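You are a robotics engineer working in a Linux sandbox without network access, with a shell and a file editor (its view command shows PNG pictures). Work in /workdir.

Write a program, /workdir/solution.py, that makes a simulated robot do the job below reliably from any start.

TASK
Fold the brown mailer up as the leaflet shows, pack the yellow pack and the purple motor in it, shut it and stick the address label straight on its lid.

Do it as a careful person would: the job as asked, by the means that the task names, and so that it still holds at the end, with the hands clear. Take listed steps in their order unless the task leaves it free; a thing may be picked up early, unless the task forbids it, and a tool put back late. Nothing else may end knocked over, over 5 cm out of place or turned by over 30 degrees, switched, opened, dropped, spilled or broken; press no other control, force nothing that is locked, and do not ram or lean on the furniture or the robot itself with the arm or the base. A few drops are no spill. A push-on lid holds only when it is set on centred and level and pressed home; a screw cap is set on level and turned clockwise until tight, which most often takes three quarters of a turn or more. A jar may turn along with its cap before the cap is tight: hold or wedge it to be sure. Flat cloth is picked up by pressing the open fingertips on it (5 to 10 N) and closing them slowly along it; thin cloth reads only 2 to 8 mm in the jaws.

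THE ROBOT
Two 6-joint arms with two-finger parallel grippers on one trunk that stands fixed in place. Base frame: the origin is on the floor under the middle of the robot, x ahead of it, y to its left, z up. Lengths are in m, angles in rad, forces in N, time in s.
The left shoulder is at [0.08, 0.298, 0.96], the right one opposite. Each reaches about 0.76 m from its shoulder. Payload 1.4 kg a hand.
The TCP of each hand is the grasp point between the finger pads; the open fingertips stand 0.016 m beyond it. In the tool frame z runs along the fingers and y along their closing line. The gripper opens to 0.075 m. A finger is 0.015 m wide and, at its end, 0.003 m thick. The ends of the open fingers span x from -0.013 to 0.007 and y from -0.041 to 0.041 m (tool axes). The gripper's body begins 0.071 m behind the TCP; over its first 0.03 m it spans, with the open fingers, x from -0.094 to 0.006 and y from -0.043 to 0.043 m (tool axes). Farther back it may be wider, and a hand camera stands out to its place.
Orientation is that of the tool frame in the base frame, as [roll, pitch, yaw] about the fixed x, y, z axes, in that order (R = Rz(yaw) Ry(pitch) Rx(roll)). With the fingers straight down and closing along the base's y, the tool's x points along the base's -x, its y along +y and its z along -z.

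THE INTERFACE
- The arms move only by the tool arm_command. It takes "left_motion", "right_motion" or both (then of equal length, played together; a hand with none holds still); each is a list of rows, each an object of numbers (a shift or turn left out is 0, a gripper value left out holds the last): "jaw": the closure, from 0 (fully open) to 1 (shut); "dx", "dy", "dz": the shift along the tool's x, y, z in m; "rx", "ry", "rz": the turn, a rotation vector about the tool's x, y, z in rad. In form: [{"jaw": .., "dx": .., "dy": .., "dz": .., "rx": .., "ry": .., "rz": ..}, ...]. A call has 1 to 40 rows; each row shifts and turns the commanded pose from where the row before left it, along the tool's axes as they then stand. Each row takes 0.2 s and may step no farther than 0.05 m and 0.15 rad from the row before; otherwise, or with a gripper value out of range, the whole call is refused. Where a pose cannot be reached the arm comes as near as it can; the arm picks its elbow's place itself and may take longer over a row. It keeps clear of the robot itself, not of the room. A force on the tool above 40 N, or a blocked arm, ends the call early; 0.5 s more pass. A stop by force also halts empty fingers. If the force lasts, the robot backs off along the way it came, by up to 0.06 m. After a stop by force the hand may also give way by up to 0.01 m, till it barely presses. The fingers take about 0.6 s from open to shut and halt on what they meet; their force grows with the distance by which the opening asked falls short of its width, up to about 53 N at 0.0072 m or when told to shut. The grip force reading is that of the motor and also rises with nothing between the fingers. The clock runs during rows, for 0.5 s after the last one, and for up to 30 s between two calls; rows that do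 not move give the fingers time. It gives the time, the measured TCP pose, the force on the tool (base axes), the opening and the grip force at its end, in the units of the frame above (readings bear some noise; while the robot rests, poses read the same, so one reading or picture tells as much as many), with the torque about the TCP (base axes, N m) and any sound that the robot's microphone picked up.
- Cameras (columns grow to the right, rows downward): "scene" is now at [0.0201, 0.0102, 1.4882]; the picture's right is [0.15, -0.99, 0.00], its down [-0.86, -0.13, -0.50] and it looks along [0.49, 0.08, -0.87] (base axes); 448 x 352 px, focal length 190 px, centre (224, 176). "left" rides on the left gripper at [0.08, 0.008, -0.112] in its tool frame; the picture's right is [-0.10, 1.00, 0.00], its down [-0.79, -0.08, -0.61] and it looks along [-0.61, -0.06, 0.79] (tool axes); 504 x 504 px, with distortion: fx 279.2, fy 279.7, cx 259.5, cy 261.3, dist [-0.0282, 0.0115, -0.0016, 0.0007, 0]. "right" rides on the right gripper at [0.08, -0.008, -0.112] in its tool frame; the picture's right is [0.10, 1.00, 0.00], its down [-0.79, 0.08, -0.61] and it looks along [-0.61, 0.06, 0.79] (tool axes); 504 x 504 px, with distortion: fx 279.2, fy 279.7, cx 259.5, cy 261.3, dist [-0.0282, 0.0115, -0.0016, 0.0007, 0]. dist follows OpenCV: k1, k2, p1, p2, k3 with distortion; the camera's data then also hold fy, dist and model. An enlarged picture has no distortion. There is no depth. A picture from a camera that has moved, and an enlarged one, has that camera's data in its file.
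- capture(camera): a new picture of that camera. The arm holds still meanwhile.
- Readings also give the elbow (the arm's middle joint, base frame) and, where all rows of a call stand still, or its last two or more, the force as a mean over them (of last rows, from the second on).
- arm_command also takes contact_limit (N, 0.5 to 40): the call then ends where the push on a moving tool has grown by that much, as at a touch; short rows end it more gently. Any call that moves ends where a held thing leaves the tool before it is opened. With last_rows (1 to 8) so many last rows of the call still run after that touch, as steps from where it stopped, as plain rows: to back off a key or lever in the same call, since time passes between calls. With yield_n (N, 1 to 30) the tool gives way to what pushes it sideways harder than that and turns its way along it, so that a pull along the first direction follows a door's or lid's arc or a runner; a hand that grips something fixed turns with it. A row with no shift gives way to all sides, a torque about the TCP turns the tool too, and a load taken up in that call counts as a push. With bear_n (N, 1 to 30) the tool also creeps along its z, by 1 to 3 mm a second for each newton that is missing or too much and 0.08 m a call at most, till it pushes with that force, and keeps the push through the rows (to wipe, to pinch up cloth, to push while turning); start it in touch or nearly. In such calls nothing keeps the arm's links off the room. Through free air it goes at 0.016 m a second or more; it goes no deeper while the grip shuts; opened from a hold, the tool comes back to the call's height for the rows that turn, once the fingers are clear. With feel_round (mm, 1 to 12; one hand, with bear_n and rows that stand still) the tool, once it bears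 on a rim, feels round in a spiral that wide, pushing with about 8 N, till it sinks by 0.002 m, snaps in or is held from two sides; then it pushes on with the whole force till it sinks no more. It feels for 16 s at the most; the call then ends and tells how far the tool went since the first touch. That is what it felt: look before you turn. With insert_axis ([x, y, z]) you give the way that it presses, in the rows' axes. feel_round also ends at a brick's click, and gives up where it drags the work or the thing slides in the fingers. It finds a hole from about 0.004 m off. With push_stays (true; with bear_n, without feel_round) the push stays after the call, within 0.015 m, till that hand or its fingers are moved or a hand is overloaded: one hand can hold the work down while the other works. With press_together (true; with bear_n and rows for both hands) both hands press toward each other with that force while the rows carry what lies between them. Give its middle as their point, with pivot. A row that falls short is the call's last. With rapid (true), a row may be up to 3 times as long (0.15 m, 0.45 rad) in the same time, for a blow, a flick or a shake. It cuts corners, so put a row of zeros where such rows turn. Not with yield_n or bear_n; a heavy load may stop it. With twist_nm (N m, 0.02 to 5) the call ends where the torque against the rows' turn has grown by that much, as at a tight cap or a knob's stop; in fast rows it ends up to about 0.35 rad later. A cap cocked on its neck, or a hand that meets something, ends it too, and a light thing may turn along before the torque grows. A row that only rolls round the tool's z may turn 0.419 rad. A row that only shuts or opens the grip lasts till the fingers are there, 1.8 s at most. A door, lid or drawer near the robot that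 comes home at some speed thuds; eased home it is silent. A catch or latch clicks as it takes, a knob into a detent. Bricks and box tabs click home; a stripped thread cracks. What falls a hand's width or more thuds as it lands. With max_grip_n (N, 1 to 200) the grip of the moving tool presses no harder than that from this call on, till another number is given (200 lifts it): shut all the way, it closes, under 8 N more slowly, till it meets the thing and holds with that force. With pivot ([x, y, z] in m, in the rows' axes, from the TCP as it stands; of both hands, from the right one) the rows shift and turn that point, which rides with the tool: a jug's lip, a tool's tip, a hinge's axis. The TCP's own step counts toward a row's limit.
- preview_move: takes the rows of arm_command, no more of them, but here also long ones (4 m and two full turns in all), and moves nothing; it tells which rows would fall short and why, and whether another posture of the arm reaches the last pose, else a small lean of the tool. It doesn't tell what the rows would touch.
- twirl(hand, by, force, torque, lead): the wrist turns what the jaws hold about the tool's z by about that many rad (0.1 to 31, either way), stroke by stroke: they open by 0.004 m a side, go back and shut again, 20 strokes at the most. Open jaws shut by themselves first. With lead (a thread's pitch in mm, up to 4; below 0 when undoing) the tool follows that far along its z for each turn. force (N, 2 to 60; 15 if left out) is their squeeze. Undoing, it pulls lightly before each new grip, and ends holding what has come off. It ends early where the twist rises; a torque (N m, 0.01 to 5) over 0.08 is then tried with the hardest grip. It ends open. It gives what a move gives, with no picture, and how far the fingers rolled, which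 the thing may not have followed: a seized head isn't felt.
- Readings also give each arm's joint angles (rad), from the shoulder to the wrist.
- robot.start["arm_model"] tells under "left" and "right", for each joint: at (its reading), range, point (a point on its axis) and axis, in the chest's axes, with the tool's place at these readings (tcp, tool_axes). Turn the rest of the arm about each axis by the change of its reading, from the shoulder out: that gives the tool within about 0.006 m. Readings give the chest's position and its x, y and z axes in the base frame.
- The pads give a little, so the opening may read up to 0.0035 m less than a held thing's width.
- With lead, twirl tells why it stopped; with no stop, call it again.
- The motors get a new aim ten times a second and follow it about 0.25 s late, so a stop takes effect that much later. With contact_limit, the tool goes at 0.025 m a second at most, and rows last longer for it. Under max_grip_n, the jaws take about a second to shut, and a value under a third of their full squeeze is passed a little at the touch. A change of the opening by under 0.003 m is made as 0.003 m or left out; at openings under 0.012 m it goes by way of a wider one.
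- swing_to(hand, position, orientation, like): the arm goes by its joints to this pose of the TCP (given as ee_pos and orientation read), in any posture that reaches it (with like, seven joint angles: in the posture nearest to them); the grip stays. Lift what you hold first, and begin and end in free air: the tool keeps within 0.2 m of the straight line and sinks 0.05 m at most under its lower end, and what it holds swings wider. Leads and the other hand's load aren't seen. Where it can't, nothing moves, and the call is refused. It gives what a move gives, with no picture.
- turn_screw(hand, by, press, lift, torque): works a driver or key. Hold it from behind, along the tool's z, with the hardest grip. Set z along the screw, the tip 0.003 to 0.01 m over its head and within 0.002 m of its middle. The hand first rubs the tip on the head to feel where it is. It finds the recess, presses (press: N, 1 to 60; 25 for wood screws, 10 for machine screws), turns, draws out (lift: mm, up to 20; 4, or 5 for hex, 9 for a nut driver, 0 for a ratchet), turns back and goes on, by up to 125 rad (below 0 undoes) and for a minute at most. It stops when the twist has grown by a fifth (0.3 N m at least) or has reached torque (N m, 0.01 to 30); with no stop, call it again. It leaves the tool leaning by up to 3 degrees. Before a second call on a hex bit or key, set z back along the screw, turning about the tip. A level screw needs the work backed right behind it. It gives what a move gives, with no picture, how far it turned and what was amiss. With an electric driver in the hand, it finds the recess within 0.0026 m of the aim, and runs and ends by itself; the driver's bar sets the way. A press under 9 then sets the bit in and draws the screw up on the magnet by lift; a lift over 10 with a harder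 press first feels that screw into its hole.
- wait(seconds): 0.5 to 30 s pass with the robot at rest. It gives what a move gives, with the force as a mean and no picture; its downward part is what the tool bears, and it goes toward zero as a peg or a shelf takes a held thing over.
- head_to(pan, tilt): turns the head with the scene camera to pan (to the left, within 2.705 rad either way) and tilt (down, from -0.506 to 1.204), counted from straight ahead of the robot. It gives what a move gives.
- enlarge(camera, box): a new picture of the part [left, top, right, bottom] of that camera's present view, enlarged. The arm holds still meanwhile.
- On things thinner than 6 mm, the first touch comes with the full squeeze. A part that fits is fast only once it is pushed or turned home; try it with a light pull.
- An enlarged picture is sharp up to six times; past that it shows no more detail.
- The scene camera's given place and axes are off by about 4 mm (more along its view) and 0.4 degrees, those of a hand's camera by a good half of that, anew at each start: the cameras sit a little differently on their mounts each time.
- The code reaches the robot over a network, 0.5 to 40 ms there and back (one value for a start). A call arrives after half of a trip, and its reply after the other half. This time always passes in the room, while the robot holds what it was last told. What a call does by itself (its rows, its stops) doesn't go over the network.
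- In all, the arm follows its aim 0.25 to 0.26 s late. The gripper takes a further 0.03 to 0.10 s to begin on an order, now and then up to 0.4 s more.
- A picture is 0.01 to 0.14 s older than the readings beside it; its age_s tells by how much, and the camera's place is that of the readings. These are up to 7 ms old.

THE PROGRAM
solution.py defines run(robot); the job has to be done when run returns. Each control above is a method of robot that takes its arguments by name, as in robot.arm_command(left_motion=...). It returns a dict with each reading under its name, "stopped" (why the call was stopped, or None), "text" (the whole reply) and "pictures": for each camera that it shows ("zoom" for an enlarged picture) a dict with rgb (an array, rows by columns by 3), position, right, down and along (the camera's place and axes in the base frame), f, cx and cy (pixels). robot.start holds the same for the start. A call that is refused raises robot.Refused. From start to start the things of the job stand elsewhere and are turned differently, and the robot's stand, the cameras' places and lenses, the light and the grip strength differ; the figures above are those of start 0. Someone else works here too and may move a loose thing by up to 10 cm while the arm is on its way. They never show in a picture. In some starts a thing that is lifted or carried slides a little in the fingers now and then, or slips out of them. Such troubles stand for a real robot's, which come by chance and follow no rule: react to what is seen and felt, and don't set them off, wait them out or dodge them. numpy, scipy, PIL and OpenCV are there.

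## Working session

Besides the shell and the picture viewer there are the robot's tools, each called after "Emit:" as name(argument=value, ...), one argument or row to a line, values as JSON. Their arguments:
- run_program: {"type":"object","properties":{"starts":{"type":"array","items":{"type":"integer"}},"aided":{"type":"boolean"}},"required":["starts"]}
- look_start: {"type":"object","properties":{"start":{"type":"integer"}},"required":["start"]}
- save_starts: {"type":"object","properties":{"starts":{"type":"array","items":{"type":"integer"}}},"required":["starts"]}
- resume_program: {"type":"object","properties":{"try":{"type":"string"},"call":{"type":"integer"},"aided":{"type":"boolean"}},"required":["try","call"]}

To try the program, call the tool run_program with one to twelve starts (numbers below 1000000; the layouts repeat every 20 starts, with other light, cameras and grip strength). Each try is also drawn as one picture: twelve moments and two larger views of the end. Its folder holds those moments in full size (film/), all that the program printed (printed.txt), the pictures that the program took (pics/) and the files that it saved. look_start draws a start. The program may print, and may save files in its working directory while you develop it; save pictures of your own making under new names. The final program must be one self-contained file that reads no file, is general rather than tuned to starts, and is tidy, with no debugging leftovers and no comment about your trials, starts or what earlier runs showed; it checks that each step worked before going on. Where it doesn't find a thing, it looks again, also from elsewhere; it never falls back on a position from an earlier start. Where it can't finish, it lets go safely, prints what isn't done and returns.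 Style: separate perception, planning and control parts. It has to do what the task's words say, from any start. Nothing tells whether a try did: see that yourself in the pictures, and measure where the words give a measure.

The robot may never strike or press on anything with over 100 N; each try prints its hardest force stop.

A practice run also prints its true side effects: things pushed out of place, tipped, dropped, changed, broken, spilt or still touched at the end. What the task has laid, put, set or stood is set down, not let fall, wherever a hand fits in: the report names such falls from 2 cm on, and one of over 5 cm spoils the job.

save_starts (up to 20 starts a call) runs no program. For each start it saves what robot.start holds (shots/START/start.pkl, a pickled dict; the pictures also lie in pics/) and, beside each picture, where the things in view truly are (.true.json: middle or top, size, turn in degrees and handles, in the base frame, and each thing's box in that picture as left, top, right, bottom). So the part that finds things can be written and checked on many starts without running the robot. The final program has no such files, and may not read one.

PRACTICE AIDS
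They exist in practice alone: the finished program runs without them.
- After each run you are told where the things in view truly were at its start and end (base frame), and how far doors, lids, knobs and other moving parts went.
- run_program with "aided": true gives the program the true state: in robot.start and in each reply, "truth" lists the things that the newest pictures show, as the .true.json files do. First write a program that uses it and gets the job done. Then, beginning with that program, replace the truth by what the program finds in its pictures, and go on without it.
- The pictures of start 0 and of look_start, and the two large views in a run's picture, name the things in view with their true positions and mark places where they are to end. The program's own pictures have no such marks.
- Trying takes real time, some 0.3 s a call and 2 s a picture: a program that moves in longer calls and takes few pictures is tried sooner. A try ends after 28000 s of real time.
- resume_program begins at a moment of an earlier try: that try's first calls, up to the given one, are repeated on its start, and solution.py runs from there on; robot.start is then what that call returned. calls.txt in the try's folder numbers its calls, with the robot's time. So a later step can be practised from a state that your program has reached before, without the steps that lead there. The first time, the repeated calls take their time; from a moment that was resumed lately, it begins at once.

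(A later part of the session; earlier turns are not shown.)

```bash
cd /workdir && cat src/j_job.py && cat src/i_steps.py
```

```text
# ======================================================================================
# The job as a whole
# ======================================================================================
BENCH_HEIGHT = 0.75        # only a first guess: the size of the blank in the picture gives the true one
WITHIN_REACH = block((0.17, -0.55, BENCH_HEIGHT), (0.85, 0.62, BENCH_HEIGHT))
HEAD_TURNS = ((0.0, 1.05), (0.35, 0.95), (-0.3, 0.95))
MOST_ATTEMPTS = 5


class Job(Steps):
    """Looks, does the first step that is not yet done, and looks again."""

    def __init__(self, robot):
        self.arms = {hand: Arm(robot.start, hand) for hand in HANDS}
        self.hands = Hands(robot, self.arms)
        self.eyes = Eyes(self.hands)
        self.scene = Scene(pose([0.4, 0, BENCH_HEIGHT]), {}, {}, BENCH_HEIGHT)
        self.attempt, self.attempts, self.relocations, self.hints = 0, Counter(), Counter(), {}
        self.done, self.script, self.label, self.label_grip = set(), None, None, {}

    # ---- getting ready ---------------------------------------------------------------
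    def aside(self, hand):
        return Way(pose([0.26, 0.56 if hand == "left" else -0.48, BENCH_HEIGHT + 0.21], DOWN), 0 if self.label_grip else 0.02)

    def clear_view(self):
        away = {hand: self.aside(hand) for hand in HANDS if np.linalg.norm((self.hands.pose(hand) - self.aside(hand).T)[:3, 3]) > 0.05}
        if away:
            self.hands.travel(away, self.scene)
        for hand in HANDS:
            self.hands.make_sure(hand)

    def prepare(self):
        """Finds everything and calibrates the hands on the blank, which has to lie still meanwhile."""
        calibrated = set()
        for pan, tilt in HEAD_TURNS:
            try:
                self.clear_view()
                if not calibrated:
                    self.survey()
                for hand in 2 * HANDS:
                    if hand not in calibrated and self.calibrate(hand) & self.lay_still():
                        calibrated.add(hand)
                if len(calibrated) == 2:
                    return
            except Trouble as trouble:
                self.noticed(trouble)
                self.eyes.turn_head(pan, tilt)
        raise Trouble("the flat mailer was not found")

    def lay_still(self):
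        """Whether the flat blank still lies where it was found."""
        before = self.scene
        self.look()
        box = self.scene.laid_flat().box
        still = np.abs(apply(box, EDGE_POINT) - apply(before.box, EDGE_POINT)).max() < 0.003
        self.scene = self.scene.but(before.box if still else box, **before.angles)
        return still

    def survey(self):
        """Finds the board and the flat blank, which also shows how the head's camera is tilted."""
        self.eyes.board = None
        self.eyes.board = find_board(self.eyes.zoom(WITHIN_REACH, 0), BENCH_HEIGHT)
        if self.eyes.board is None:
            raise Trouble("the board is not in sight")
        overview = self.eyes.zoom(self.eyes.board, 0.03)
        box = mailer_at(centred(overview, varied(state_of(self.scene), ["yaw"], np.arange(0, 360, 6)), BENCH_HEIGHT)[None], BENCH_HEIGHT)[0][0]
        view = self.eyes.zoom(apply(box, EDGE_POINT), 0.04)
        box = box @ twist(fit_blank(view, lambda x: box @ twist(x), np.array([0.015, 0.015, 0.01, 0.015, 0.015, 0.06]), 24))
        floor = box[2, 3]
        level = pose(box[:3, 3], rot(Z * yaw_of(box)))
        self.eyes.mount = self.eyes.mount @ inv(view.T) @ level @ inv(box) @ view.T
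        overview.T = level @ inv(box) @ overview.T
        self.eyes.board = find_board(overview, floor)
        self.scene = Scene(level, {}, {}, floor, self.eyes.board)
        for name in SIZES:
            self.find(name, overview)

    def calibrate(self, hand):
        """Shows the blank to a hand's camera from several postures, to learn where that hand truly is."""
        arm, taken, sights = self.arms[hand], [], []

        def sighted(q, view, camera, reach):
            tool = arm.true_pose(q) @ arm.mount
            view.T = tool @ camera
            with suppress(Trouble):
                x = fit_blank(view, lambda x: tool @ inv(twist(x)) @ inv(tool) @ self.scene.box, np.repeat([0.02, 0.07], 3), reach)
                return [(q, tool @ twist(x))]
            return []

        for q in viewpoints(arm, self.scene, self.hands.limb(other_than(hand)), *self.eyes.from_hand(hand)):
            with suppress(NoRoom):
                self.hands.travel({hand: Way(arm.true_pose(q))}, self.scene)
                self.hands.wait(0.5)
                taken.append((arm.solve(self.hands.pose_as_read(hand)), *self.eyes.from_hand(hand)))
                sights += sighted(*taken[-1], 16 if len(sights) > 1 else 48)
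                if sights:
                    arm.calibrate(*zip(*sights))
        sights = [sight for shot in taken for sight in sighted(*shot, 16)]
        return len(sights) >= 5 and arm.calibrate(*zip(*sights)) < 0.003

    # ---- looking ---------------------------------------------------------------------
    def doubts(self, worked):
        """How far each part of the mailer's state may well differ from what is expected after work on these folds."""
        doubt = {**dict.fromkeys(FOLDS, 4.0), "x": 0.01, "y": 0.01, "yaw": 5, "lid": 0.5, "tuck": 1.0}
        doubt["tip"] = 0.3 if "back" in self.done else 15
        if "L" in self.done and "R" in self.done:
            doubt.update({name: 0.3 for name in FOLDS if "ear" in name}, front=1, back=1, lid=2, tuck=4)
        return {**doubt, **dict.fromkeys(worked, 20.0)}

    def view_mailer(self):
        P = np.vstack(list(self.scene.points.values()))
        return self.eyes.zoom(np.vstack([P, P.mean(0) + 0.15 * (X + Y), P.mean(0) - 0.15 * (X + Y)]), 0.05)

    def look(self, worked=(), or_else=()):
        """Brings the scene up to date, starting from what is expected or else from these scenes."""
        self.clear_view()
        for _ in range(2):
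            before, view = self.scene, self.view_mailer()
            seen = max((follow_mailer(view, scene, self.doubts(worked)) for scene in (before, *or_else)), key=lambda found: found[1])[0]
            self.scene = before.with_mailer_moved(seen.box @ inv(before.box)).but(**seen.angles)
            if np.linalg.norm((seen.box - before.box)[:2, 3]) < 0.04:
                break
        outside = [name for name in SIZES if not (self.scene.holds(name) and (self.scene.angles["lid"] > 30 or self.find(name, view)))]
        overview = self.eyes.zoom(self.scene.board, 0.03)
        for name in outside:
            self.find(name, overview)
        if self.scene.angles["lid"] > 60:
            lid = apply(self.scene.panel("lid"), PANEL_CORNERS["lid"])
            self.label = find_label(view, lid[:, 2].mean() + CARD / 2, lid, False)

    def find(self, name, view):
        if name == "feeder":
            T = None if "label" in self.done else find_label(view, self.scene.floor - CARD / 2 - FEEDER_BODY[:, 2].min(), self.scene.board)
            T = T if T is None else T @ inv(LABEL_ON_FEEDER)
        else:
            T = find_item(view, name, self.scene)
        if T is not None:
            self.scene = self.scene.placed(name, T)
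        return T is not None

    def find_closely(self, name):
        """Looks at a thing from near by; where it does not show, from other places too."""
        for turn in (None, *HEAD_TURNS):
            if name in self.scene.blocks and self.find(name, self.eyes.zoom(self.scene.blocks[name][0][None, :3, 3], 0.09)):
                return
            if turn:
                self.eyes.turn_head(*turn)
            self.find(name, self.eyes.zoom(self.scene.board, 0.1))
        raise Trouble(f"the {name} is not in sight")

    def check_unmoved(self):
        """With the hands near: the board must not show where the mailer should be."""
        view = self.view_mailer()
        inside = (cv2.erode(np.uint8(mailer_mask(view, self.scene)), np.ones((11, 11))) > 0) & ~view.hidden
        self.bare = (view.green & inside).sum() / (inside.sum() + 1000)
        if self.bare > 0.04:
            raise Postponed("the mailer has been moved")

    def confirm(self, hand, name, T):
        """Just before the grip: the hand's camera must show the thing where it is expected."""
        view, size = self.eyes.from_hand(hand)[0], SIZES[name]
        corners, colour = {"pack": (block(-size / 2, size / 2), view.yellow | (view.card > 0.5)), "motor": (MOTOR_BODY, view.purple),
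                           "feeder": (apply(LABEL_ON_FEEDER, LABEL), view.white)}[name]
        expected = paint(colour.shape, [view.pixels(apply(T, corners))]) * ~view.hidden
        patches = blobs(colour & (cv2.dilate(expected, np.ones((25, 25))) > 0), 20)
        shown = paint(colour.shape, [np.vstack(patches)] if patches else [])
        self.bare = 1 - (shown * expected).sum() / (expected.sum() + 1)
        if self.bare > 0.5 + 0.1 * self.attempt:
            raise Postponed(f"the {name} has been moved")

    # ---- what comes next -------------------------------------------------------------
    def rolled(self, tag):
        return sum(self.scene.angles[part + tag] for part in SIDE_PARTS) > 235 and self.scene.angles["outer" + tag] > 80

    def astray(self, name):
        """Whether an item in the mailer lies so far from its place that the other one or the lid's flaps may not fit in."""
        u, v, _ = apply(inv(self.scene.box), self.scene.blocks[name][0][:3, 3])
        low, high = ITEMS[name]["span"]
        return max(low - u, u - high, SIZES[name][0] / 2 - 0.046 - v) > 0.002 * self.attempts["nudge", (name,)] ** 3

    def next_fold(self):
        """The next step on the walls, its arguments and the folds that it works on; None when they stand."""
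        angles, open_sides = self.scene.angles, [tag for tag in "LR" if not self.rolled(tag)]
        self.done -= {*open_sides, *["seated" + tag for tag in open_sides]}
        if len(open_sides) == 2:
            if angles["back"] > 84.5 - 2.5 * self.attempts["crease again"]:
                self.done.add("back")
            if angles["front"] < 33 or angles["back"] < 27:
                return self.begin, (), ("front", "back")
            if angles["front"] < (50 if "back" in self.done and self.attempts["crease_front", ()] else 70):
                return self.crease_front, (), ("front", "front_earL", "front_earR")
            if "back" not in self.done:
                return self.crease_back, (), ("back", "back_earL", "back_earR")
        for wall in ("back", "front"):
            for tag in open_sides:
                if angles[wall + "_ear" + tag] < (80 if self.attempts["fold_ear", (wall, tag)] < 2 and angles["outer" + tag] < 20 else 72):
                    if wall == "back" and len(open_sides) == 2 and angles["back"] > 78 + 3 * self.attempts["set_back_wall", (68,)] ** 2:
                        return self.set_back_wall, (68,), ("back",)
                    return self.fold_ear, (wall, tag), (wall + "_ear" + tag, "back", "front")
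        for tag in sorted("LR", key=lambda tag: (tag in open_sides, angles["wing" + tag] > 6)):
            if len(open_sides) == 2 and abs(angles["back"] - 88) > 2 + self.attempts["set_back_wall", (87,)] ** 2:
                return self.set_back_wall, (87,), ("back",)
            if tag in open_sides and angles["wing" + tag] > 6 + 5 * int(self.attempts["flatten_wing", (tag,)]) ** 2:
                return self.flatten_wing, (tag,), ("wing" + tag, "back")
            loose = tag not in self.done and self.done >= {"seatedL", "seatedR"} and self.attempts["roll_side", (tag,)] < 3
            if tag in open_sides or loose:
                return self.roll_side, (tag,), [part + tag for part in SIDE_PARTS]
            if "seated" + tag not in self.done and self.attempts["seat_side", (tag,)] < 3:
                return self.seat_side, (tag,), ()

    def next_step(self):
        angles = self.scene.angles
        if angles["lid"] < 84:
            if self.next_fold():
                return self.next_fold()
            for name in ITEMS:
                if not self.scene.holds(name):
                    return self.pack, (name,), ()
                if angles["lid"] < 30 and self.astray(name):
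                    return self.nudge, (name,), ()
            for tag in "LR":
                if angles["wing" + tag] < 88 - 7 * self.attempts["fold_wing", (tag,)]:
                    return self.fold_wing, (tag,), ("wing" + tag,)
            if angles["tuck"] < 40:
                return self.fold_tuck, (), ("tuck",)
            return self.shut_lid, (), ("lid", "tuck")
        if self.label is None:
            return self.stick_label, (), ()
        if "smoothed" not in self.done:
            return self.smooth_label, (), ()

    def begin(self):
        """Raises the front wall; if it lies out of reach, the blank is turned first."""
        try:
            self.raise_front()
        except NoRoom:
            self.turn_blank()
            raise Postponed

    def work(self):
        while self.next_step():
            step, arguments, worked = self.next_step()
            key = step.__name__, arguments
            self.attempt, self.script, undone = int(self.attempts[key]), None, [self.scene]
            self.starting(key)
            if self.attempt >= MOST_ATTEMPTS:
                raise Trouble("the step " + key[0].replace("_", " ") + " fails again and again")
            try:
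                step(*arguments)
                self.attempts[key], undone = self.attempts[key] + 1, []
            except Trouble as trouble:
                self.noticed(trouble)
                self.attempts[key] += 0.25 if isinstance(trouble, Postponed) else 1
                worked = [*worked, *(name for name in FOLDS if name in str(trouble).split())]
                self.let_go()
            try:
                self.look(worked, undone if self.script else ())
            except Trouble as trouble:
                self.noticed(trouble)
                self.let_go()
                self.look(FOLDS)

    def let_go(self):
        """Eases off, opens the jaws and draws the hands back, the one that holds the mailer last."""
        for hand in sorted(HANDS, key=lambda hand: self.script is None or hand != self.script.hand):
            here = Way(self.hands.pose(hand), 0 if self.label_grip else min(self.hands.opening(hand) + 0.025, FULL_OPENING))
            near = self.scene.room(self.hands.limb(hand), tips_may_touch=False)[0] < 0.012 or here.T[2, 3] < self.scene.floor + 0.04
            for w in (here, here.backed(0.04).moved(0.005 * Z), here.backed(0.08).moved(0.02 * Z))[:3 if near else 1]:
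                with suppress(Trouble):
                    self.hands.go(hand, w, step=0.012)
            with suppress(Trouble):
                self.hands.go(hand, self.hands.way[hand], max_grip_n=200)


def run(robot):
    job = Job(robot)
    try:
        job.prepare()
        job.work()
    except Trouble as trouble:
        job.let_go()
< truncated lines 284-848 >
... {name} does not go in"))
            s.via(put.opened(0).moved(0.007 * Z), step=0.012, settle=True)
            s.via(put.opened(0).pushing(-1.5 * Z), step=0.004, pause=0)
            s.add(put, pause=0)
            if inside and name == "pack":
                tips, u, v = apply(put.T, TIP), scene.box[:3, 0], scene.box[:3, 1]
                put = Way(turn_about(tips, -v * rad(15)) @ put.T, width + 0.01).moved(0.0185 * u + 0.002 * Z)
                s.add(put, step=0.006)
            s.add(put.moved(0.08 * Z), step=0.015, pause=0, grip=200)
            s.via(scene=scene.placed(name, goal @ pose(0.015 * (inside and name == "pack") * -Y)))
            s.add(holding(start, lean, 0), None, rest, step=None)
            return s

        script = self.plan("move the " + name, script_of, lambda hand: dict(
            quarter=(0, 3.99), tilt=(-58, 58), lean=(-22, 22), turn=turns, about=(-1, 1)),
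            lambda lean, tilt, turn, **_: 5e-4 * abs(lean) + 3e-5 * abs(tilt) + 3e-5 * abs(turn), ["left"], False)
        try:
            self.perform(script)
        except Trouble:
            if self.hands.holds_something(script.hand):
                grip, _, lifted = (stage.ways[script.hand] for stage in script.stages[2:5])
                self.hands.travel({script.hand: lifted}, rest, script.stages[5].load)
                self.hands.go(script.hand, lifted.moved(-0.02 * Z), grip, step=0.005)
            self.scene = scene
            raise

    def took(self, script, name, width):
        """Checks the grip on an item; where it is wider than was planned, so will the jaws open to let go."""
        self.gripped(script.hand, name)()
        for w in {stage.ways[script.hand] for stage in script.stages if stage.ways[script.hand].opening}:
            w.opening = min(w.opening + max(self.hands.opening(script.hand) - width, 0), FULL_OPENING)

    def nudge(self, name):
        """Sets the fingertips on an item that lies in the mailer and draws it to its place."""
        scene, item = self.scene, ITEMS[name]
        start = inv(scene.box) @ scene.blocks[name][0]
        goal = pose([item["span"].mean(), 0.002, start[2, 3]], rot(Z * np.copysign(np.pi / 2, yaw_of(start))))

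        def script_of(hand, flip, tilt):
            on, there = (straddling(scene.box @ T @ pose(item["top"] - CARD / 2 * Z), 0, 0, 90 + 90 * np.sign(flip), tilt, 0.022) for T in (start, goal))
            s = Script(hand, scene.placed(name, None))
            s.add(on.moved(0.07 * Z))
            s.add(on.moved(0.003 * Z), step=0.012, pause=0)
            s.via(on.pushing(-5 * Z), pause=0)
            s.add(there.pushing(2 * unit(scene.box[:3, :3] @ (goal - start)[:3, 3]) - 5 * Z), step=0.004, pause=0.5)
            s.via(there)
            s.add(there.moved(0.07 * Z))
            s.via(scene=scene.placed(name, scene.box @ goal))
            return s

        self.perform(self.plan("shift the " + name, script_of, lambda hand: dict(flip=(-1, 1), tilt=(-48, 48)),
                               lambda tilt, **_: 1e-4 * abs(tilt), movable=False))

    def park(self, name):
        """Sets an item down where the left hand reaches it well and it is in the way of nothing."""
        self.find_closely(name)
        scene, (low, high) = self.scene, np.sort(self.scene.board, 0)[[0, -1]]
        P = np.stack(np.meshgrid(*np.linspace(low, high, 60).T[:2], scene.floor + (SIZES[name][2] - CARD) / 2), -1).reshape(-1, 3)
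        others = cdist(P, [T[:3, 3] for other, (T, _) in scene.blocks.items() if other != name]).min(1)
        reach = np.linalg.norm((P - self.arms["left"].base)[:, :2], axis=1)
        short = [(0.17 - scene.off_mailer(P)), 3 * (0.05 - scene.on_board(P)), 3 * (0.11 - others), 2 * (np.abs(reach - 0.35) - 0.08)]
        self.move_item(name, pose(P[np.argmin(np.maximum(short, 0).sum(0) - 0.02 * P[:, 1])], scene.box[:3, :3] @ rot(Z * rad(ITEMS[name]["seat"][2]))),
                       (-70, 70), False)

    def pack(self, name):
        """Brings the mailer to where it can be filled, shut and labelled, and puts an item in."""
        move = making_way(self.scene, name, (self.eyes.whole.T[:3, 3], self.arms["left"].base + 0.6 * Z), 0.055 + 0.025 * self.attempt)
        if move is not None and self.relocations[name, self.attempt] < 2:
            self.relocations[name, self.attempt] += 1
            with suppress(NoRoom):
                self.carry(move)
                raise Postponed
        self.find_closely(name)
        u, v, yaw = ITEMS[name]["seat"]
        try:
            self.move_item(name, self.scene.box @ pose([u, v, (CARD + SIZES[name][2]) / 2], rot(Z * rad(yaw))), ITEMS[name]["turns"], True)
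        except NoRoom:
            self.let_go()
            self.clear_view()
            self.park(name)

    # ---- the lid ---------------------------------------------------------------------
    def fold_tuck(self, top=92):
        """Takes the tuck flap in the jaws and turns it over about its crease, bearing down on the upright lid."""
        scene = self.scene
        start = scene.angles["tuck"]

        def script_of(hand, u, slant, flip, reach):
            def at(angle, load=0.0):
                then = scene.but(tuck=angle)
                w = pinching(then.panel("tuck"), vec(side * u, 0.216 + reach, 0), -90 - side * slant, flip)
                hinge = apply(inv(w.T) @ then.panel("tuck"), np.array([0, 0.21, 0]))
                return Way(w.T, 0, hinge, -load * then.panel("lid")[:3, 1]), None, then
            side, s = -self.arms[hand].side, Script(hand, scene, ["tuck"])
            grip = at(start)[0].opened(0.03)
            s.add(grip.backed(0.04))
            s.add(grip, pause=0)
            s.via(grip.opened(0), pause=0.5, check=self.gripped(hand, "tuck flap"))
            for angle in np.linspace(start, top, 6):
                s.add(*at(angle, 4))
            s.stages[-1].pause = 8
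            s.via(*at(SET_SHARE * top, 1))
            done = at(SET_SHARE * top)[0].opened(0.03)
            s.via(done)
            s.add(done.backed(0.05))
            return s

        self.perform(self.plan("fold the tuck flap", script_of, lambda hand: dict(
            u=(0, 0.04), slant=(0, 60), flip=(-1, 1), reach=(0.025, 0.038))))

    def fold_wing(self, tag, top=165):
        """Pushes a wing over until it lies on the lid, so that it springs back to a little past square."""
        scene, name, side = self.scene, "wing" + tag, 1 if tag == "R" else -1
        angles = np.linspace(scene.angles[name] - 10, top, 8)
        parts = [part * (side, 1) for part in (rectangle(0.102, 0.128, 0.145, 0.185), rectangle(0.05, 0.092, 0.1165, 0.216),
                                               rectangle(0.08, 0.128, 0.192, 0.21))]

        def script_of(hand, v, heading, tilt, roll, last_heading, last_tilt, last_roll, turn_at, **hold):
            def at(angle, load=0.0):
                stance = between((heading, tilt, roll), (last_heading, last_tilt, last_roll), np.clip(0.5 + (angle - turn_at) / 130, 0, 1))
                then = scene.but(lid=scene.angles["lid"] + 8 * load * cos(angle), **{name: angle})
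                return sweeping(then.panel(name), OUTLINES[name], side * 0.112, v, scene.box[:3, :3] @ aim(*stance), load * 3, parts)
            s = Script(hand, scene, [name])
            _, release = self.hold_front(s, at(angles[0]).backed(0.06), **hold, upright=92)
            self.sweep(s, name, at, angles, 0.07, 8)
            release()
            return s

        self.perform(self.plan("fold the " + name, script_of, lambda hand: dict(
            **self.HOLD_FRONT, **self.stance(hand, tilt=(0, 70)), **self.stance(hand, "last_", (0, 75)), turn_at=(50, 110), v=(0.162, 0.172)),
            lambda v, heading, roll, last_heading, last_roll, tilt, last_tilt, **_:
            0.1 * (v - 0.16) + 1e-5 * (abs(heading - last_heading) + abs(roll - last_roll) + tilt + last_tilt), [HANDS[side > 0]]))

    def shut_lid(self, bent=116):
        """Sets the open jaws astride the tuck's crease: one finger keeps the tuck bent while the other brings the lid
        down, until the tuck is inside the front wall."""
        scene = self.scene
        start, rest = scene.angles["lid"], scene.angles["tuck"]

        def script_of(hand, u, across, flip, first_lean):
            def tool(lean, opening, direction):
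                R = rot(vec(rad(lean), 0, 0)) @ aim(0, across, 90 + 90 * np.sign(flip))
                return R, opening, pad(R, opening, direction) + vec(TIP_HALF_WIDTH * np.clip(-7 * R[..., 2, 0], -1, 1), 0, 0)

            def astride(lid, tuck, load=1.0, lever=0.038):
                turn, then = first_lean + 0.8 * np.clip(lid - 22, 0, 35), scene.but(lid=lid, tuck=tuck)
                under, tip = panel_pose("lid", then.angles), apply(panel_pose("tuck", then.angles), vec(0, 0.216 + lever, -CARD / 2))
                reach = (apply(inv(under), tip)[2] + CARD / 2) / cos(lid - np.mean(turn))
                force = load * vec(0, min(4.2 * sin(lid), 2.2), -max(4.2 * cos(lid), 3.2))
                return way(scene.box, tip + vec(u, 0, 0), *tool(turn, reach if tuck > 95 else 0.055, Y), force), None, then

            def pressing(lid, turn, opening, force):
                then = scene.but(lid=lid, tuck=100)
                under = panel_pose("lid", then.angles)
                return way(scene.box, apply(under, vec(u, 0.18, -CARD / 2)), *tool(turn, opening, -Y), -force * Z), None, then

            s = Script(hand, scene, ["tuck", "lid", "wingL", "wingR", "front"])
            if start < 60:
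                s.add(astride(start, rest - 10, 0, 0.043)[0].moved(0.03 * Z))
                s.add(*astride(start, rest, 0, 0.043), step=0.01)
                s.add(*astride(min(start + 6, 48), 92, 0.8, 0.04), step=0.01)
                for lid in (22, 34, 45, 56, 66):
                    s.add(*astride(max(lid, min(start + 6, 48)), bent), step=0.008)
            else:
                s.add(pressing(start - 20, 16, 0.044, 0)[0])
            s.add(*pressing(74, 16, 0.044, 5), step=0.004)
            s.add(*pressing(82, 8, 0.054, 5), step=0.004)
            s.add(*pressing(90, 4, 0.06, 6), step=0.004)
            s.add(*pressing(90, 4, 0.06, 12), pause=5)
            s.via(pressing(90, 4, 0.06, 0)[0], pause=0)
            s.add(pressing(90, 0, FULL_OPENING, 0)[0].moved(0.06 * Z), None, scene.but(lid=90, tuck=90))
            return s

        self.perform(self.plan("shut the lid", script_of, lambda hand: dict(
            u=(-0.025, 0.025), across=(-35, 35), flip=(-1, 1), first_lean=(-8, 5)),
            lambda u, across, first_lean, **_: 0.1 * abs(u) + 2e-4 * abs(across) + 2e-4 * abs(first_lean + 4)))

    # ---- the label -------------------------------------------------------------------
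    def stick_label(self):
        """Takes the label by the end that stands out of the feeder, peels it off and lays it on the lid, far end first."""
        if not self.label_grip:
            self.done.discard("label")
            self.find_closely("feeder")
        scene, label, hinge = self.scene, self.scene.blocks["feeder"][0] @ LABEL_ON_FEEDER, np.array([0, -0.012, 0])
        goal = scene.box @ LABEL_SEAT

        def script_of(hand, u, slant, skew, flip, last_slant, hold_heading, hold_tilt):
            def holding(frame, slant, lift=0.0, ahead=0.0):
                frame = frame @ pose([0, ahead, lift]) @ turn_about(hinge, vec(-rad(slant), 0, 0))
                return pinching(frame, place, 90 + skew, flip)
            place = vec(u, -0.031, 0)
            grip = pinching(label @ turn_about(place, vec(-rad(slant), 0, 0)), place, 90 + skew, flip, 0.03)
            hold = straddling(goal @ pose(-CARD / 2 * Z), 0, 0.02, hold_heading, hold_tilt, 0.02)
            s = Script(hand, scene, ["feeder", "lid"], ["lid"])
            load = inv(holding(label, 0).T) @ label @ pose(0.01 * Y), np.array([0.06, 0.06, 0.02])
            if not self.label_grip:
                s.add(grip.backed(0.05))
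                s.via(grip.backed(0.04), pause=0, check=lambda: self.confirm(hand, "feeder", scene.blocks["feeder"][0]))
                s.add(grip, step=0.01, settle=True)
                s.via(grip.opened(0.016))
                s.via(holding(label, slant), step=0.005, pause=0.5, check=lambda: self.done.add("label"))
                s.add(holding(label, slant, 0.03, 0.004), step=0.005)
                s.add(holding(label, slant, 0.085, 0.02), step=0.008, pause=0, check=lambda: self.label_grip.update(u=u, skew=skew, flip=flip))
            s.add(holding(goal, last_slant, 0.08), free=True, load=load)
            s.via(holding(goal, last_slant, 0.055 * sin(np.mean(last_slant)) + 0.025, 0.006), pause=0, check=self.check_unmoved)
            s.via(holding(goal, last_slant, 0.055 * sin(np.mean(last_slant)) + 0.008, 0.006), step=0.01, settle=True)
            laid = holding(goal, last_slant)
            s.add(laid, step=0.005, pause=0, check=self.label_grip.clear)
            s.add(None, hold.moved(0.04 * Z), free=True)
            s.add(None, hold.moved(0.002 * Z), step=0.01, pause=0)
            s.add(None, hold.pushing(-8 * Z), pause=0)
            below = Way(laid.T, 0.014, pad(laid.T[..., :3, :3], 0.014, Z))
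            below = below.moved(apply(laid.T, TIP) - laid.T[..., :3, 3] - turned(laid.T[..., :3, :3], below.point))
            s.via(below, pause=0)
            s.add(below.moved(-0.03 * goal[:3, 1]), step=0.004, pause=0)
            s.add(below.moved(-0.03 * goal[:3, 1]).backed(0.03), hold)
            s.via(None, hold.moved(0.05 * Z))
            return s

        self.perform(self.plan("stick the label on", script_of, lambda hand: dict(
            u=(-0.015, 0.015), slant=(15, 55), skew=(-60, 60), flip=(-1, 1), last_slant=(20, 50), **self.pin(hand, (0, 48)))
            | {name: (value, value) for name, value in self.label_grip.items()},
            lambda u, slant, skew, last_slant, **_: 0.1 * abs(u) + 2e-4 * (slant + last_slant) + 1e-4 * abs(skew), ["right"], False))

    def smooth_label(self):
        """Presses the label on, row by row from its far end, and with it the lid home."""
        scene = self.scene
        label = scene.box @ pose(np.r_[apply(inv(scene.box), self.label[:3, 3])[:2], LABEL_SEAT[2, 3]])

        def script_of(hand, tilt, flip):
            s = Script(hand, scene, ["lid"])
            for v in np.linspace(0.03, -0.032, 5):
                R = aim(90, tilt, 90 * np.sign(flip))
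                on = way(label, vec(0, v, tip_reach(R, Z)), R, 0.036)
                s.add(on.moved((0.025 if s.stages else 0.04) * Z))
                s.via(on.moved(0.002 * Z), step=0.01, pause=0)
                s.via(on.pushing(-12 * Z), pause=0.5)
                s.via(on)
                s.via(on.moved(0.025 * Z))
            return s

        self.perform(self.plan("press the label on", script_of, lambda hand: dict(tilt=(-10, 35), flip=(-1, 1)),
                               lambda tilt, **_: 1e-4 * abs(tilt), movable=False))
        self.done.add("smoothed")
```

```bash
cd /workdir && sed -n 1,290p src/i_steps.py
```

```text
# ======================================================================================
# The job, step by step
# ======================================================================================
class Steps:
    def plan(self, what, script_of, ranges_of, dislike=None, hands=HANDS, movable=True):
        """The script for a piece of work, with the working hand and the values that leave the most room.

        Where it is much easier with the mailer elsewhere, the mailer is taken there instead."""
        def best(elsewhere):
            plans = [Plan(self.arms, self.scene, script_of, hand, ranges_of(hand), dislike, self.attempt,
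                          self.hints.get((what, hand, self.attempt)), elsewhere) for hand in hands]
            self.hints.update({(what, plan.hand, self.attempt): plan.values for plan in plans})
            return self.chosen(what, min(plans, key=lambda plan: plan.cost), elsewhere)

        here = best(False)
        if movable and here.room < 0.008 + 0.004 * self.attempt and self.relocations[what, self.attempt] < 1 + 2 * (here.room < 0):
            there = best(True)
            if there.cost < 0.7 * here.cost and there.room > -0.002:
                self.relocations[what, self.attempt] += 1
                self.carry(there.move)
                raise Postponed
        if here.room < -0.002 - 0.0015 * self.attempt:
            raise NoRoom("no room to " + what)
        return script_of(here.hand, **here.values)

    def perform(self, script):
        self.script = script
        self.hands.sounds.clear()
        self.hands.travel(script.stages[0].ways, self.scene, script.stages[0].load)
        self.check_unmoved()
        legs = []
        stages = [stage for stage in script.stages[1:] if stage.step]
        for stage in stages:
            if stage.free:
                self.hands.travel({hand: w for hand, w in stage.ways.items() if w is not self.hands.way[hand]}, stage.scene, stage.load)
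                continue
            legs.append((stage.ways, stage.step))
            if stage.pause is not None or stage.settle or stage is stages[-1]:
                self.hands.follow(legs, **({"max_grip_n": stage.grip} if stage.grip else {}))
                legs, self.scene = [], stage.scene
                if stage.settle:
                    self.hands.settle(script.hand)
                if stage.pause:
                    self.hands.wait(stage.pause)
                self.note(stage)
                if stage.check:
                    stage.check()

    def home_bearing(self, hand):
        """The direction from the mailer to an arm's foot, in the mailer's frame."""
        u, v, _ = apply(inv(self.scene.box), self.arms[hand].base)
        return np.degrees(np.arctan2(v, u))

    def stance(self, hand, prefix="", tilt=(0, 48)):
        """Ranges of heading, tilt and roll that suit an arm."""
        home = self.home_bearing(hand)
        return {prefix + "heading": (home + 50, home + 310), prefix + "tilt": tilt, prefix + "roll": (home - 125, home + 125)}

    def pin(self, hand, tilt=(-35, 48)):
        """Ranges of heading and tilt for the hand that holds the card down while this one works."""
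        home = self.home_bearing(other_than(hand))
        return {"hold_heading": (home + 55, home + 305), "hold_tilt": tilt}

    def gape(self):
        """How wide the jaws come round the front wall, whose place is less sure while the blank can tip."""
        return 0.036 if "back" in self.done else 0.056

    def arrived(self, hand, within, otherwise):
        def check():
            if np.linalg.norm(self.hands.miss(hand)) > within:
                raise Trouble(otherwise)
        return check

    def gripped(self, hand, what):
        def check():
            if self.hands.opening(hand) < 0.0012:
                raise Trouble(f"the jaws missed the {what}")
        return check

    # ---- front and back wall ---------------------------------------------------------
    def raise_front(self, top=77):
        """Pins the back wall and lifts the front edge with a pad: once, to leave it clear of the board, and once more,
        until the wall slides into the jaws. Then bends both creases far enough for a finger to get under the walls."""
        scene = self.scene.laid_flat()
        forward, start, kink = scene.box[:3, 1], max(scene.angles["back"], 0), max(scene.angles["front"], 0)
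        flat, rest = start < 6 and kink < 15, 38

        def tipped(tip, front):
            return scene.but(scene.box @ turn_about(BACK_CREASE, -X * rad(tip)), back=tip, front=front)

        def script_of(hand, scoop_u, tilt, u, flip, skew, hold_u, hold_v, hold_heading, hold_tilt):
            def scoop(tip, squeeze=0.0, depth=0.0, leant=0.0, opening=0.06):
                R = scene.box[:3, :3] @ rot(vec(rad(tilt), 0, 0)) @ aim(180, leant * skew, 90 + 90 * np.sign(flip))
                return scooping(tipped(tip, 0 if flat else kink), scoop_u, R, opening, squeeze, min(tip / 8, 1.4, squeeze), depth)

            def bending(tip, angle, force=(0, 0, 0)):
                then = tipped(tip, angle)
                return pinching(then.panel("front"), place, 90 + skew, flip).pushing(then.box[:3, :3] @ force), None, then

            place = vec(u, -0.094, 0)
            hold = straddling(scene.box, hold_u, hold_v + 0.032 * abs(cos(hold_heading)), hold_heading, hold_tilt)
            s = Script(hand, tipped(start, kink), ["front", "front_earL", "front_earR"])
            first, depth = (0, 0) if flat else (start, 0.01)
            before = scoop(first, 0, depth).moved(-0.009 * forward)
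            self.press_flat(s, before.moved(0.03 * Z), hold, 20, "back")
            s.add(before.moved(0.002 * Z), step=0.012)
            s.ways[hand].room = np.abs(scene.on_board(apply(scene.box, vec(scoop_u, -0.1255, 0))) + 0.001) + (-0.007 if flat else PLENTY)
            if flat:
                s.via(before.pushing(-8 * Z), pause=0, check=lambda: self.hands.touch_down(hand))
                s.via(before.pushing(-3 * Z))
                s.via(scoop(0).pushing(forward - 4 * Z), step=0.004)
                s.via(scoop(0).pushing(7 * forward - 5 * Z), hold.pushing(-20 * Z - 3 * forward), pause=0)
                for tip in (0, 1, 4, 10, 20):
                    s.add(scoop(tip, 7), None, tipped(tip, 0), step=0.012, weighed=tip == 10)
                s.add(scoop(34, 7), None, tipped(34, 0), step=0.012, pause=0)
                s.via(scoop(20, 3), step=0.03)
                s.via(scoop(14).moved(-0.012 * forward))
                s.via(before.moved(0.001 * Z), None, tipped(0, 0))
                s.via(before.pushing(-3 * Z), pause=0)
                s.via(scoop(0).pushing(3 * forward - 3 * Z), step=0.004)
            s.via(scoop(first, 6, depth), step=0.004, pause=0)
            for tip in np.linspace(first, max(40 - kink, first), 5):
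                s.via(scoop(tip, 6, depth, np.interp(tip, [first + 10, first + 60], [0, 0.8])), step=0.015)
            last = max(56 - kink, first)
            s.add(scoop(last, 4, 0.016, 0.75, 0.04), None, tipped(last, kink), step=0.012, pause=0)
            s.add(bending(58, 24)[0].opened(0.02), hold.pushing(-16 * Z), tipped(58, 24), step=0.012, pause=0)
            s.via(*bending(58, 24), pause=0.5, check=self.gripped(hand, "front wall"))
            s.add(*bending(top, 16, 2.4 * Z), step=0.03, pause=6)
            s.via(*bending(55, 22), step=0.03)
            s.via(None, hold)
            s.add(None, hold.backed(0.02), pause=0)
            s.via(None, self.aside(other_than(hand)), free=True)
            s.via(*bending(40, 42), step=0.03)
            s.add(*bending(20, 62), step=0.03)
            for angle in (80, 94):
                then = scene.but(back=rest, front=angle)
                s.add(pinching(then.panel("front"), place, 90 + skew, flip).pushing(-3 * Z), None, then, step=0.03)
            s.stages[-1].pause = 2
            done = pinching(scene.but(front=75).panel("front"), place, 90 + skew, flip)
            s.via(done)
            s.via(done.opened(0.05))
            s.via(done.opened(0.05).backed(0.05), None, scene.but(back=rest, front=48), step=0.03)
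            return s

        self.perform(self.plan("raise the front wall", script_of, lambda hand: dict(
            scoop_u=(-0.066, 0.066), tilt=(7, 9), u=(-0.062, 0.062), flip=(-1, 1), skew=(-48, 48), hold_u=(-0.068, 0.068), hold_v=(0.078, 0.108),
            **self.pin(hand)), lambda scoop_u, u, hold_u, skew, **_:
            0.15 * abs(scoop_u - hold_u) + 0.1 * abs(scoop_u - u) + 0.01 * (abs(u) < 0.028) + 0.01 * (abs(scoop_u) < 0.022) + 1e-4 * abs(skew), movable=False))

    def press_flat(self, script, work, hold, force, panel="base"):
        """Stages that set the holding fingers on a panel, which may stand tipped, and press it down."""
        pressed, ends = script.scene, apply(hold.T, [(0, y * hold.opening / 2, TIP[2]) for y in (-1, 1)])
        rise = apply(self.scene.panel(panel) @ inv(pressed.panel(panel)), ends) - ends
        rise = np.where(rise[..., 0, 2:] > rise[..., 1, 2:], rise[..., 0, :], rise[..., 1, :])
        script.add(work, hold.moved(rise + 0.03 * Z), self.scene)
        script.via(None, hold.moved(rise + 0.004 * Z), step=0.015)
        script.via(None, hold.moved(0.002 * Z), step=0.012)
        script.via(None, hold.pushing(-force * Z), pressed, pause=0)

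    def sweep(self, script, name, at, angles, away, dwell, or_else=lambda angle: ()):
        """Stages in which shut fingers bend a crease through these angles, hold it there and let it spring back."""
        scene, start, top = script.scene, angles[0], angles[-1]
        end = SET_SHARE * top
        script.add(at(start))
        for k, angle in enumerate(angles[1:], 1):
            script.add(at(angle, np.clip((angle - start) / 30, 0, 1)), None, scene.but(**{name: angle}),
                       step=0.009, pause=dwell if angle == top else None)
            for angles_then in or_else(angle):
                script.or_else(**angles_then)
        for angle in np.linspace(top, end - 8, 5)[1:]:
            script.via(at(angle), step=0.03)
        script.add(at(end - 8).backed(away), None, scene.but(**{name: end}), step=0.03)

    def crease_front(self, top=144):
        """Bends the front wall right over, so that it springs back to upright."""
        scene = self.scene.laid_flat()
        angles = np.linspace(scene.angles["front"] - 4, top, 7)

        def script_of(hand, u, heading, tilt, roll, follow, hold_u, hold_v, hold_heading, hold_tilt):
            def at(angle, load=0.0):
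                R = scene.box[:3, :3] @ rot(-X * rad(follow * (angle - top))[..., None]) @ aim(heading, tilt, roll)
                return sweeping(scene.but(front=angle).panel("front"), FRONT_AND_EARS, -side * u, -0.103, R,
                                load * np.interp(angle, [125, top], [3.8, 11]))
            side, s = self.arms[hand].side, Script(hand, scene, ["front"])
            hold = straddling(scene.box, side * hold_u, hold_v - 0.022 * abs(cos(hold_heading)), hold_heading, hold_tilt, 0.04)
            self.press_flat(s, at(angles[0]).backed(0.04), hold, 20)
            self.sweep(s, "front", at, angles, 0.04, 12)
            s.via(None, hold)
            s.via(None, hold.moved(0.05 * Z))
            return s

        self.perform(self.plan("fold the front wall", script_of, lambda hand: dict(
            u=(0.022, 0.065), follow=(0, 0.4), hold_u=(-0.02, 0.07), hold_v=(0.03, 0.043), **self.stance(hand, tilt=(10, 55)),
            **self.pin(hand)),
            lambda u, hold_u, heading, tilt, **_: 0.15 * (u + hold_u) + 3e-4 * np.maximum(30 - tilt * sin(heading), 0)))

    def crease_back(self, top=147):
        """Bends the back wall right over, by the lid and at last by its own rim, so that it springs back to upright."""
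        scene = self.scene.laid_flat()
        angles = np.r_[np.linspace(scene.angles["back"] - 4, 95, 4), 110, 122, 133]
        self.attempts["crease again"] += scene.angles["back"] > 76

        def script_of(hand, first_u, last_u, first_v, last_v, follow, heading, tilt, roll, hold_u, hold_heading, hold_tilt, **last):
            def at(angle, load=0.0, slid=0.0):
                stance = between((heading, tilt, roll), last.values(), slid)
                R = scene.box[:3, :3] @ rot(X * rad((1 - slid) * follow * (angle - top))[..., None]) @ aim(*stance)
                u, v = between((first_u, first_v), (last_u, last_v), np.interp(angle, [angles[0], 100], [0, 1]))
                v = v + slid * (0.106 - v)
                return lifting_lid(scene.but(back=angle), -side * u, v, R, load * 0.24 / (v - 0.0515))
            side, s = self.arms[hand].side, Script(hand, scene, ["lid", "back", "wingL", "wingR"])
            hold = straddling(scene.box, side * hold_u, 0, hold_heading, hold_tilt, 0.072)
            self.press_flat(s, at(angles[0]).backed(0.07), hold, 22)
            s.add(at(angles[0]))
            for angle in angles[1:]:
                w, then = at(angle, np.clip((angle - angles[0]) / 30, 0, 1)), scene.but(back=angle)
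                s.add(sparing_wing(w, then, "RL"[int(side > 0)]), None, then)
            for slid in (0.5, 1):
                w = at(131, 0.9, slid)
                s.add(w.pushing(w.force - 0.45 * np.linalg.norm(w.force, axis=-1)[..., None] * s.scene.panel("back")[:3, 1]))
            bent = at(top, 0, 1).pushing(scene.box[:3, :3] @ [0, -3.8, -11.4])
            s.add(bent, None, scene.but(back=top), pause=0, check=lambda: self.bear_on(hand, bent, scene.but(back=top).panel("back")))
            s.via(at(133, 1, 1), step=0.03)
            s.via(at(133, 1, 0.5), step=0.03)
            for angle in np.linspace(133, 72, 5):
                s.via(at(angle, 0.5 * (angle > 100)), step=0.03)
            s.add(at(72).backed(0.07), None, scene.but(back=80), step=0.03)
            s.via(None, hold)
            s.via(None, hold.moved(0.05 * Z))
            return s

        self.perform(self.plan("fold the back wall", script_of, lambda hand: dict(
            first_u=(0.05, 0.095), last_u=(0, 0.062), first_v=(0.165, 0.19), last_v=(0.16, 0.2), follow=(0, 0.5), hold_u=(0.14, 0.195),
            **self.stance(hand, tilt=(30, 70)), **self.pin(hand, (-48, 48)), **self.stance(hand, "last_", (0, 50))),
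            lambda first_u, last_u, last_v, hold_u, heading, roll, last_heading, last_roll, **_:
            0.15 * first_u + 0.02 * (last_u + hold_u) / (last_v - 0.05) + 2e-5 * (abs(heading - last_heading) + abs(roll - last_roll))))

    def bear_on(self, hand, w, wall, torque=0.82):
        """Keeps a torque on the back wall, wherever on it the fingers have come to lie, and eases it as the wall creeps."""
        outward, inward = wall[:3, 1], wall[:3, 2]
        reached = lambda: apply(self.hands.pose(hand), TIP) - apply(w.T, TIP)
        start = reached() @ inward
        for k in range(5):
            lever, crept = 0.0545 + reached() @ outward, reached() @ inward - start
            torque = np.clip(torque * (1 - 30 * (crept - 0.009) * (k > 0)), 0.6, 0.92)
            self.hands.go(hand, w.pushing(unit(w.force) * torque / max(lever, 0.056) + np.clip(500 * (0.05 - lever), 0, 4) * outward))
            self.hands.wait(2)
            self.note("bear")

    # ---- ears and side walls ---------------------------------------------------------
    def hold_front(self, script, work, hold_u, hold_skew, hold_flip, upright=88):
        """Stages that take the front wall in the jaws, set it upright and press it on the board.

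        Gives the holding hand's way, and a function that adds the stages in which it lets go."""
        scene = script.scene
        place = vec(self.arms[script.hand].side * hold_u, -0.094, 0)
        at = lambda angle, opening=0.0: pinching(scene.but(front=angle).panel("front"), place, 90 + hold_skew, hold_flip, opening)
        script.touched = {**script.touched, other_than(script.hand): ["front"]}
        around = at(scene.angles["front"], self.gape())
        script.add(work, around.backed(0.045))
        script.add(None, around, pause=0)
        script.via(None, around.opened(0), pause=0.5, check=self.gripped(other_than(script.hand), "front wall"))
        script.via(None, at(upright).pushing(-12 * Z), scene.but(front=min(upright, 89)), pause=0)

        def release(front=scene.angles["front"], **angles):
            script.via(None, at(upright))
            for w in (at(front), at(front, self.gape()), at(front, self.gape()).backed(0.05)):
                script.via(None, w, script.scene.but(front=front, **angles))
        return at(upright), release

    HOLD_FRONT = dict(hold_u=(0.028, 0.055), hold_skew=(-50, 50), hold_flip=(-1, 1))

    def fold_ear(self, wall, tag, top=156):
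        """Pushes an ear in until it nearly lies on its wall, so that it springs back to square."""
        scene, name = self.scene.laid_flat(), wall + "_ear" + tag
        side, end = 1 if tag == "R" else -1, 1 if wall == "back" else -1
        angles = np.linspace(scene.angles[name] - 10, top, 8)
        leant, pushed = scene.angles["back"], min(scene.angles["back"] + 11, 86)
        parts = [part * (side, end) for part in (rectangle(0.105, 0.127, 0.0545, 0.082 if wall == "back" else 0.099),
                                                 rectangle(0.06, 0.095, 0.0515, 0.1165), rectangle(0.08, 0.127, 0.092, 0.105))]

        def script_of(hand, v, heading, tilt, roll, last_heading, last_tilt, last_roll, turn_at, **hold):
            def at(angle, load=0.0):
                stance = between((heading, tilt, roll), (last_heading, last_tilt, last_roll), np.clip(0.5 + (angle - turn_at) / 130, 0, 1))
                then = scene.but(front=88, back=np.interp(angle, [-10, 20, 80, 130], [leant + 4, pushed, pushed, 66]), **{name: angle})
                risen = np.interp(angle, [35, 90], [-0.006, 0.003]) * (wall == "back")
                return sweeping(then.panel(name), OUTLINES[name], side * 0.115, end * (v + risen), scene.box[:3, :3] @ aim(*stance), load * 2.6,
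                                parts[:2 + (wall == "back")])
            s = Script(hand, scene, [name])
```

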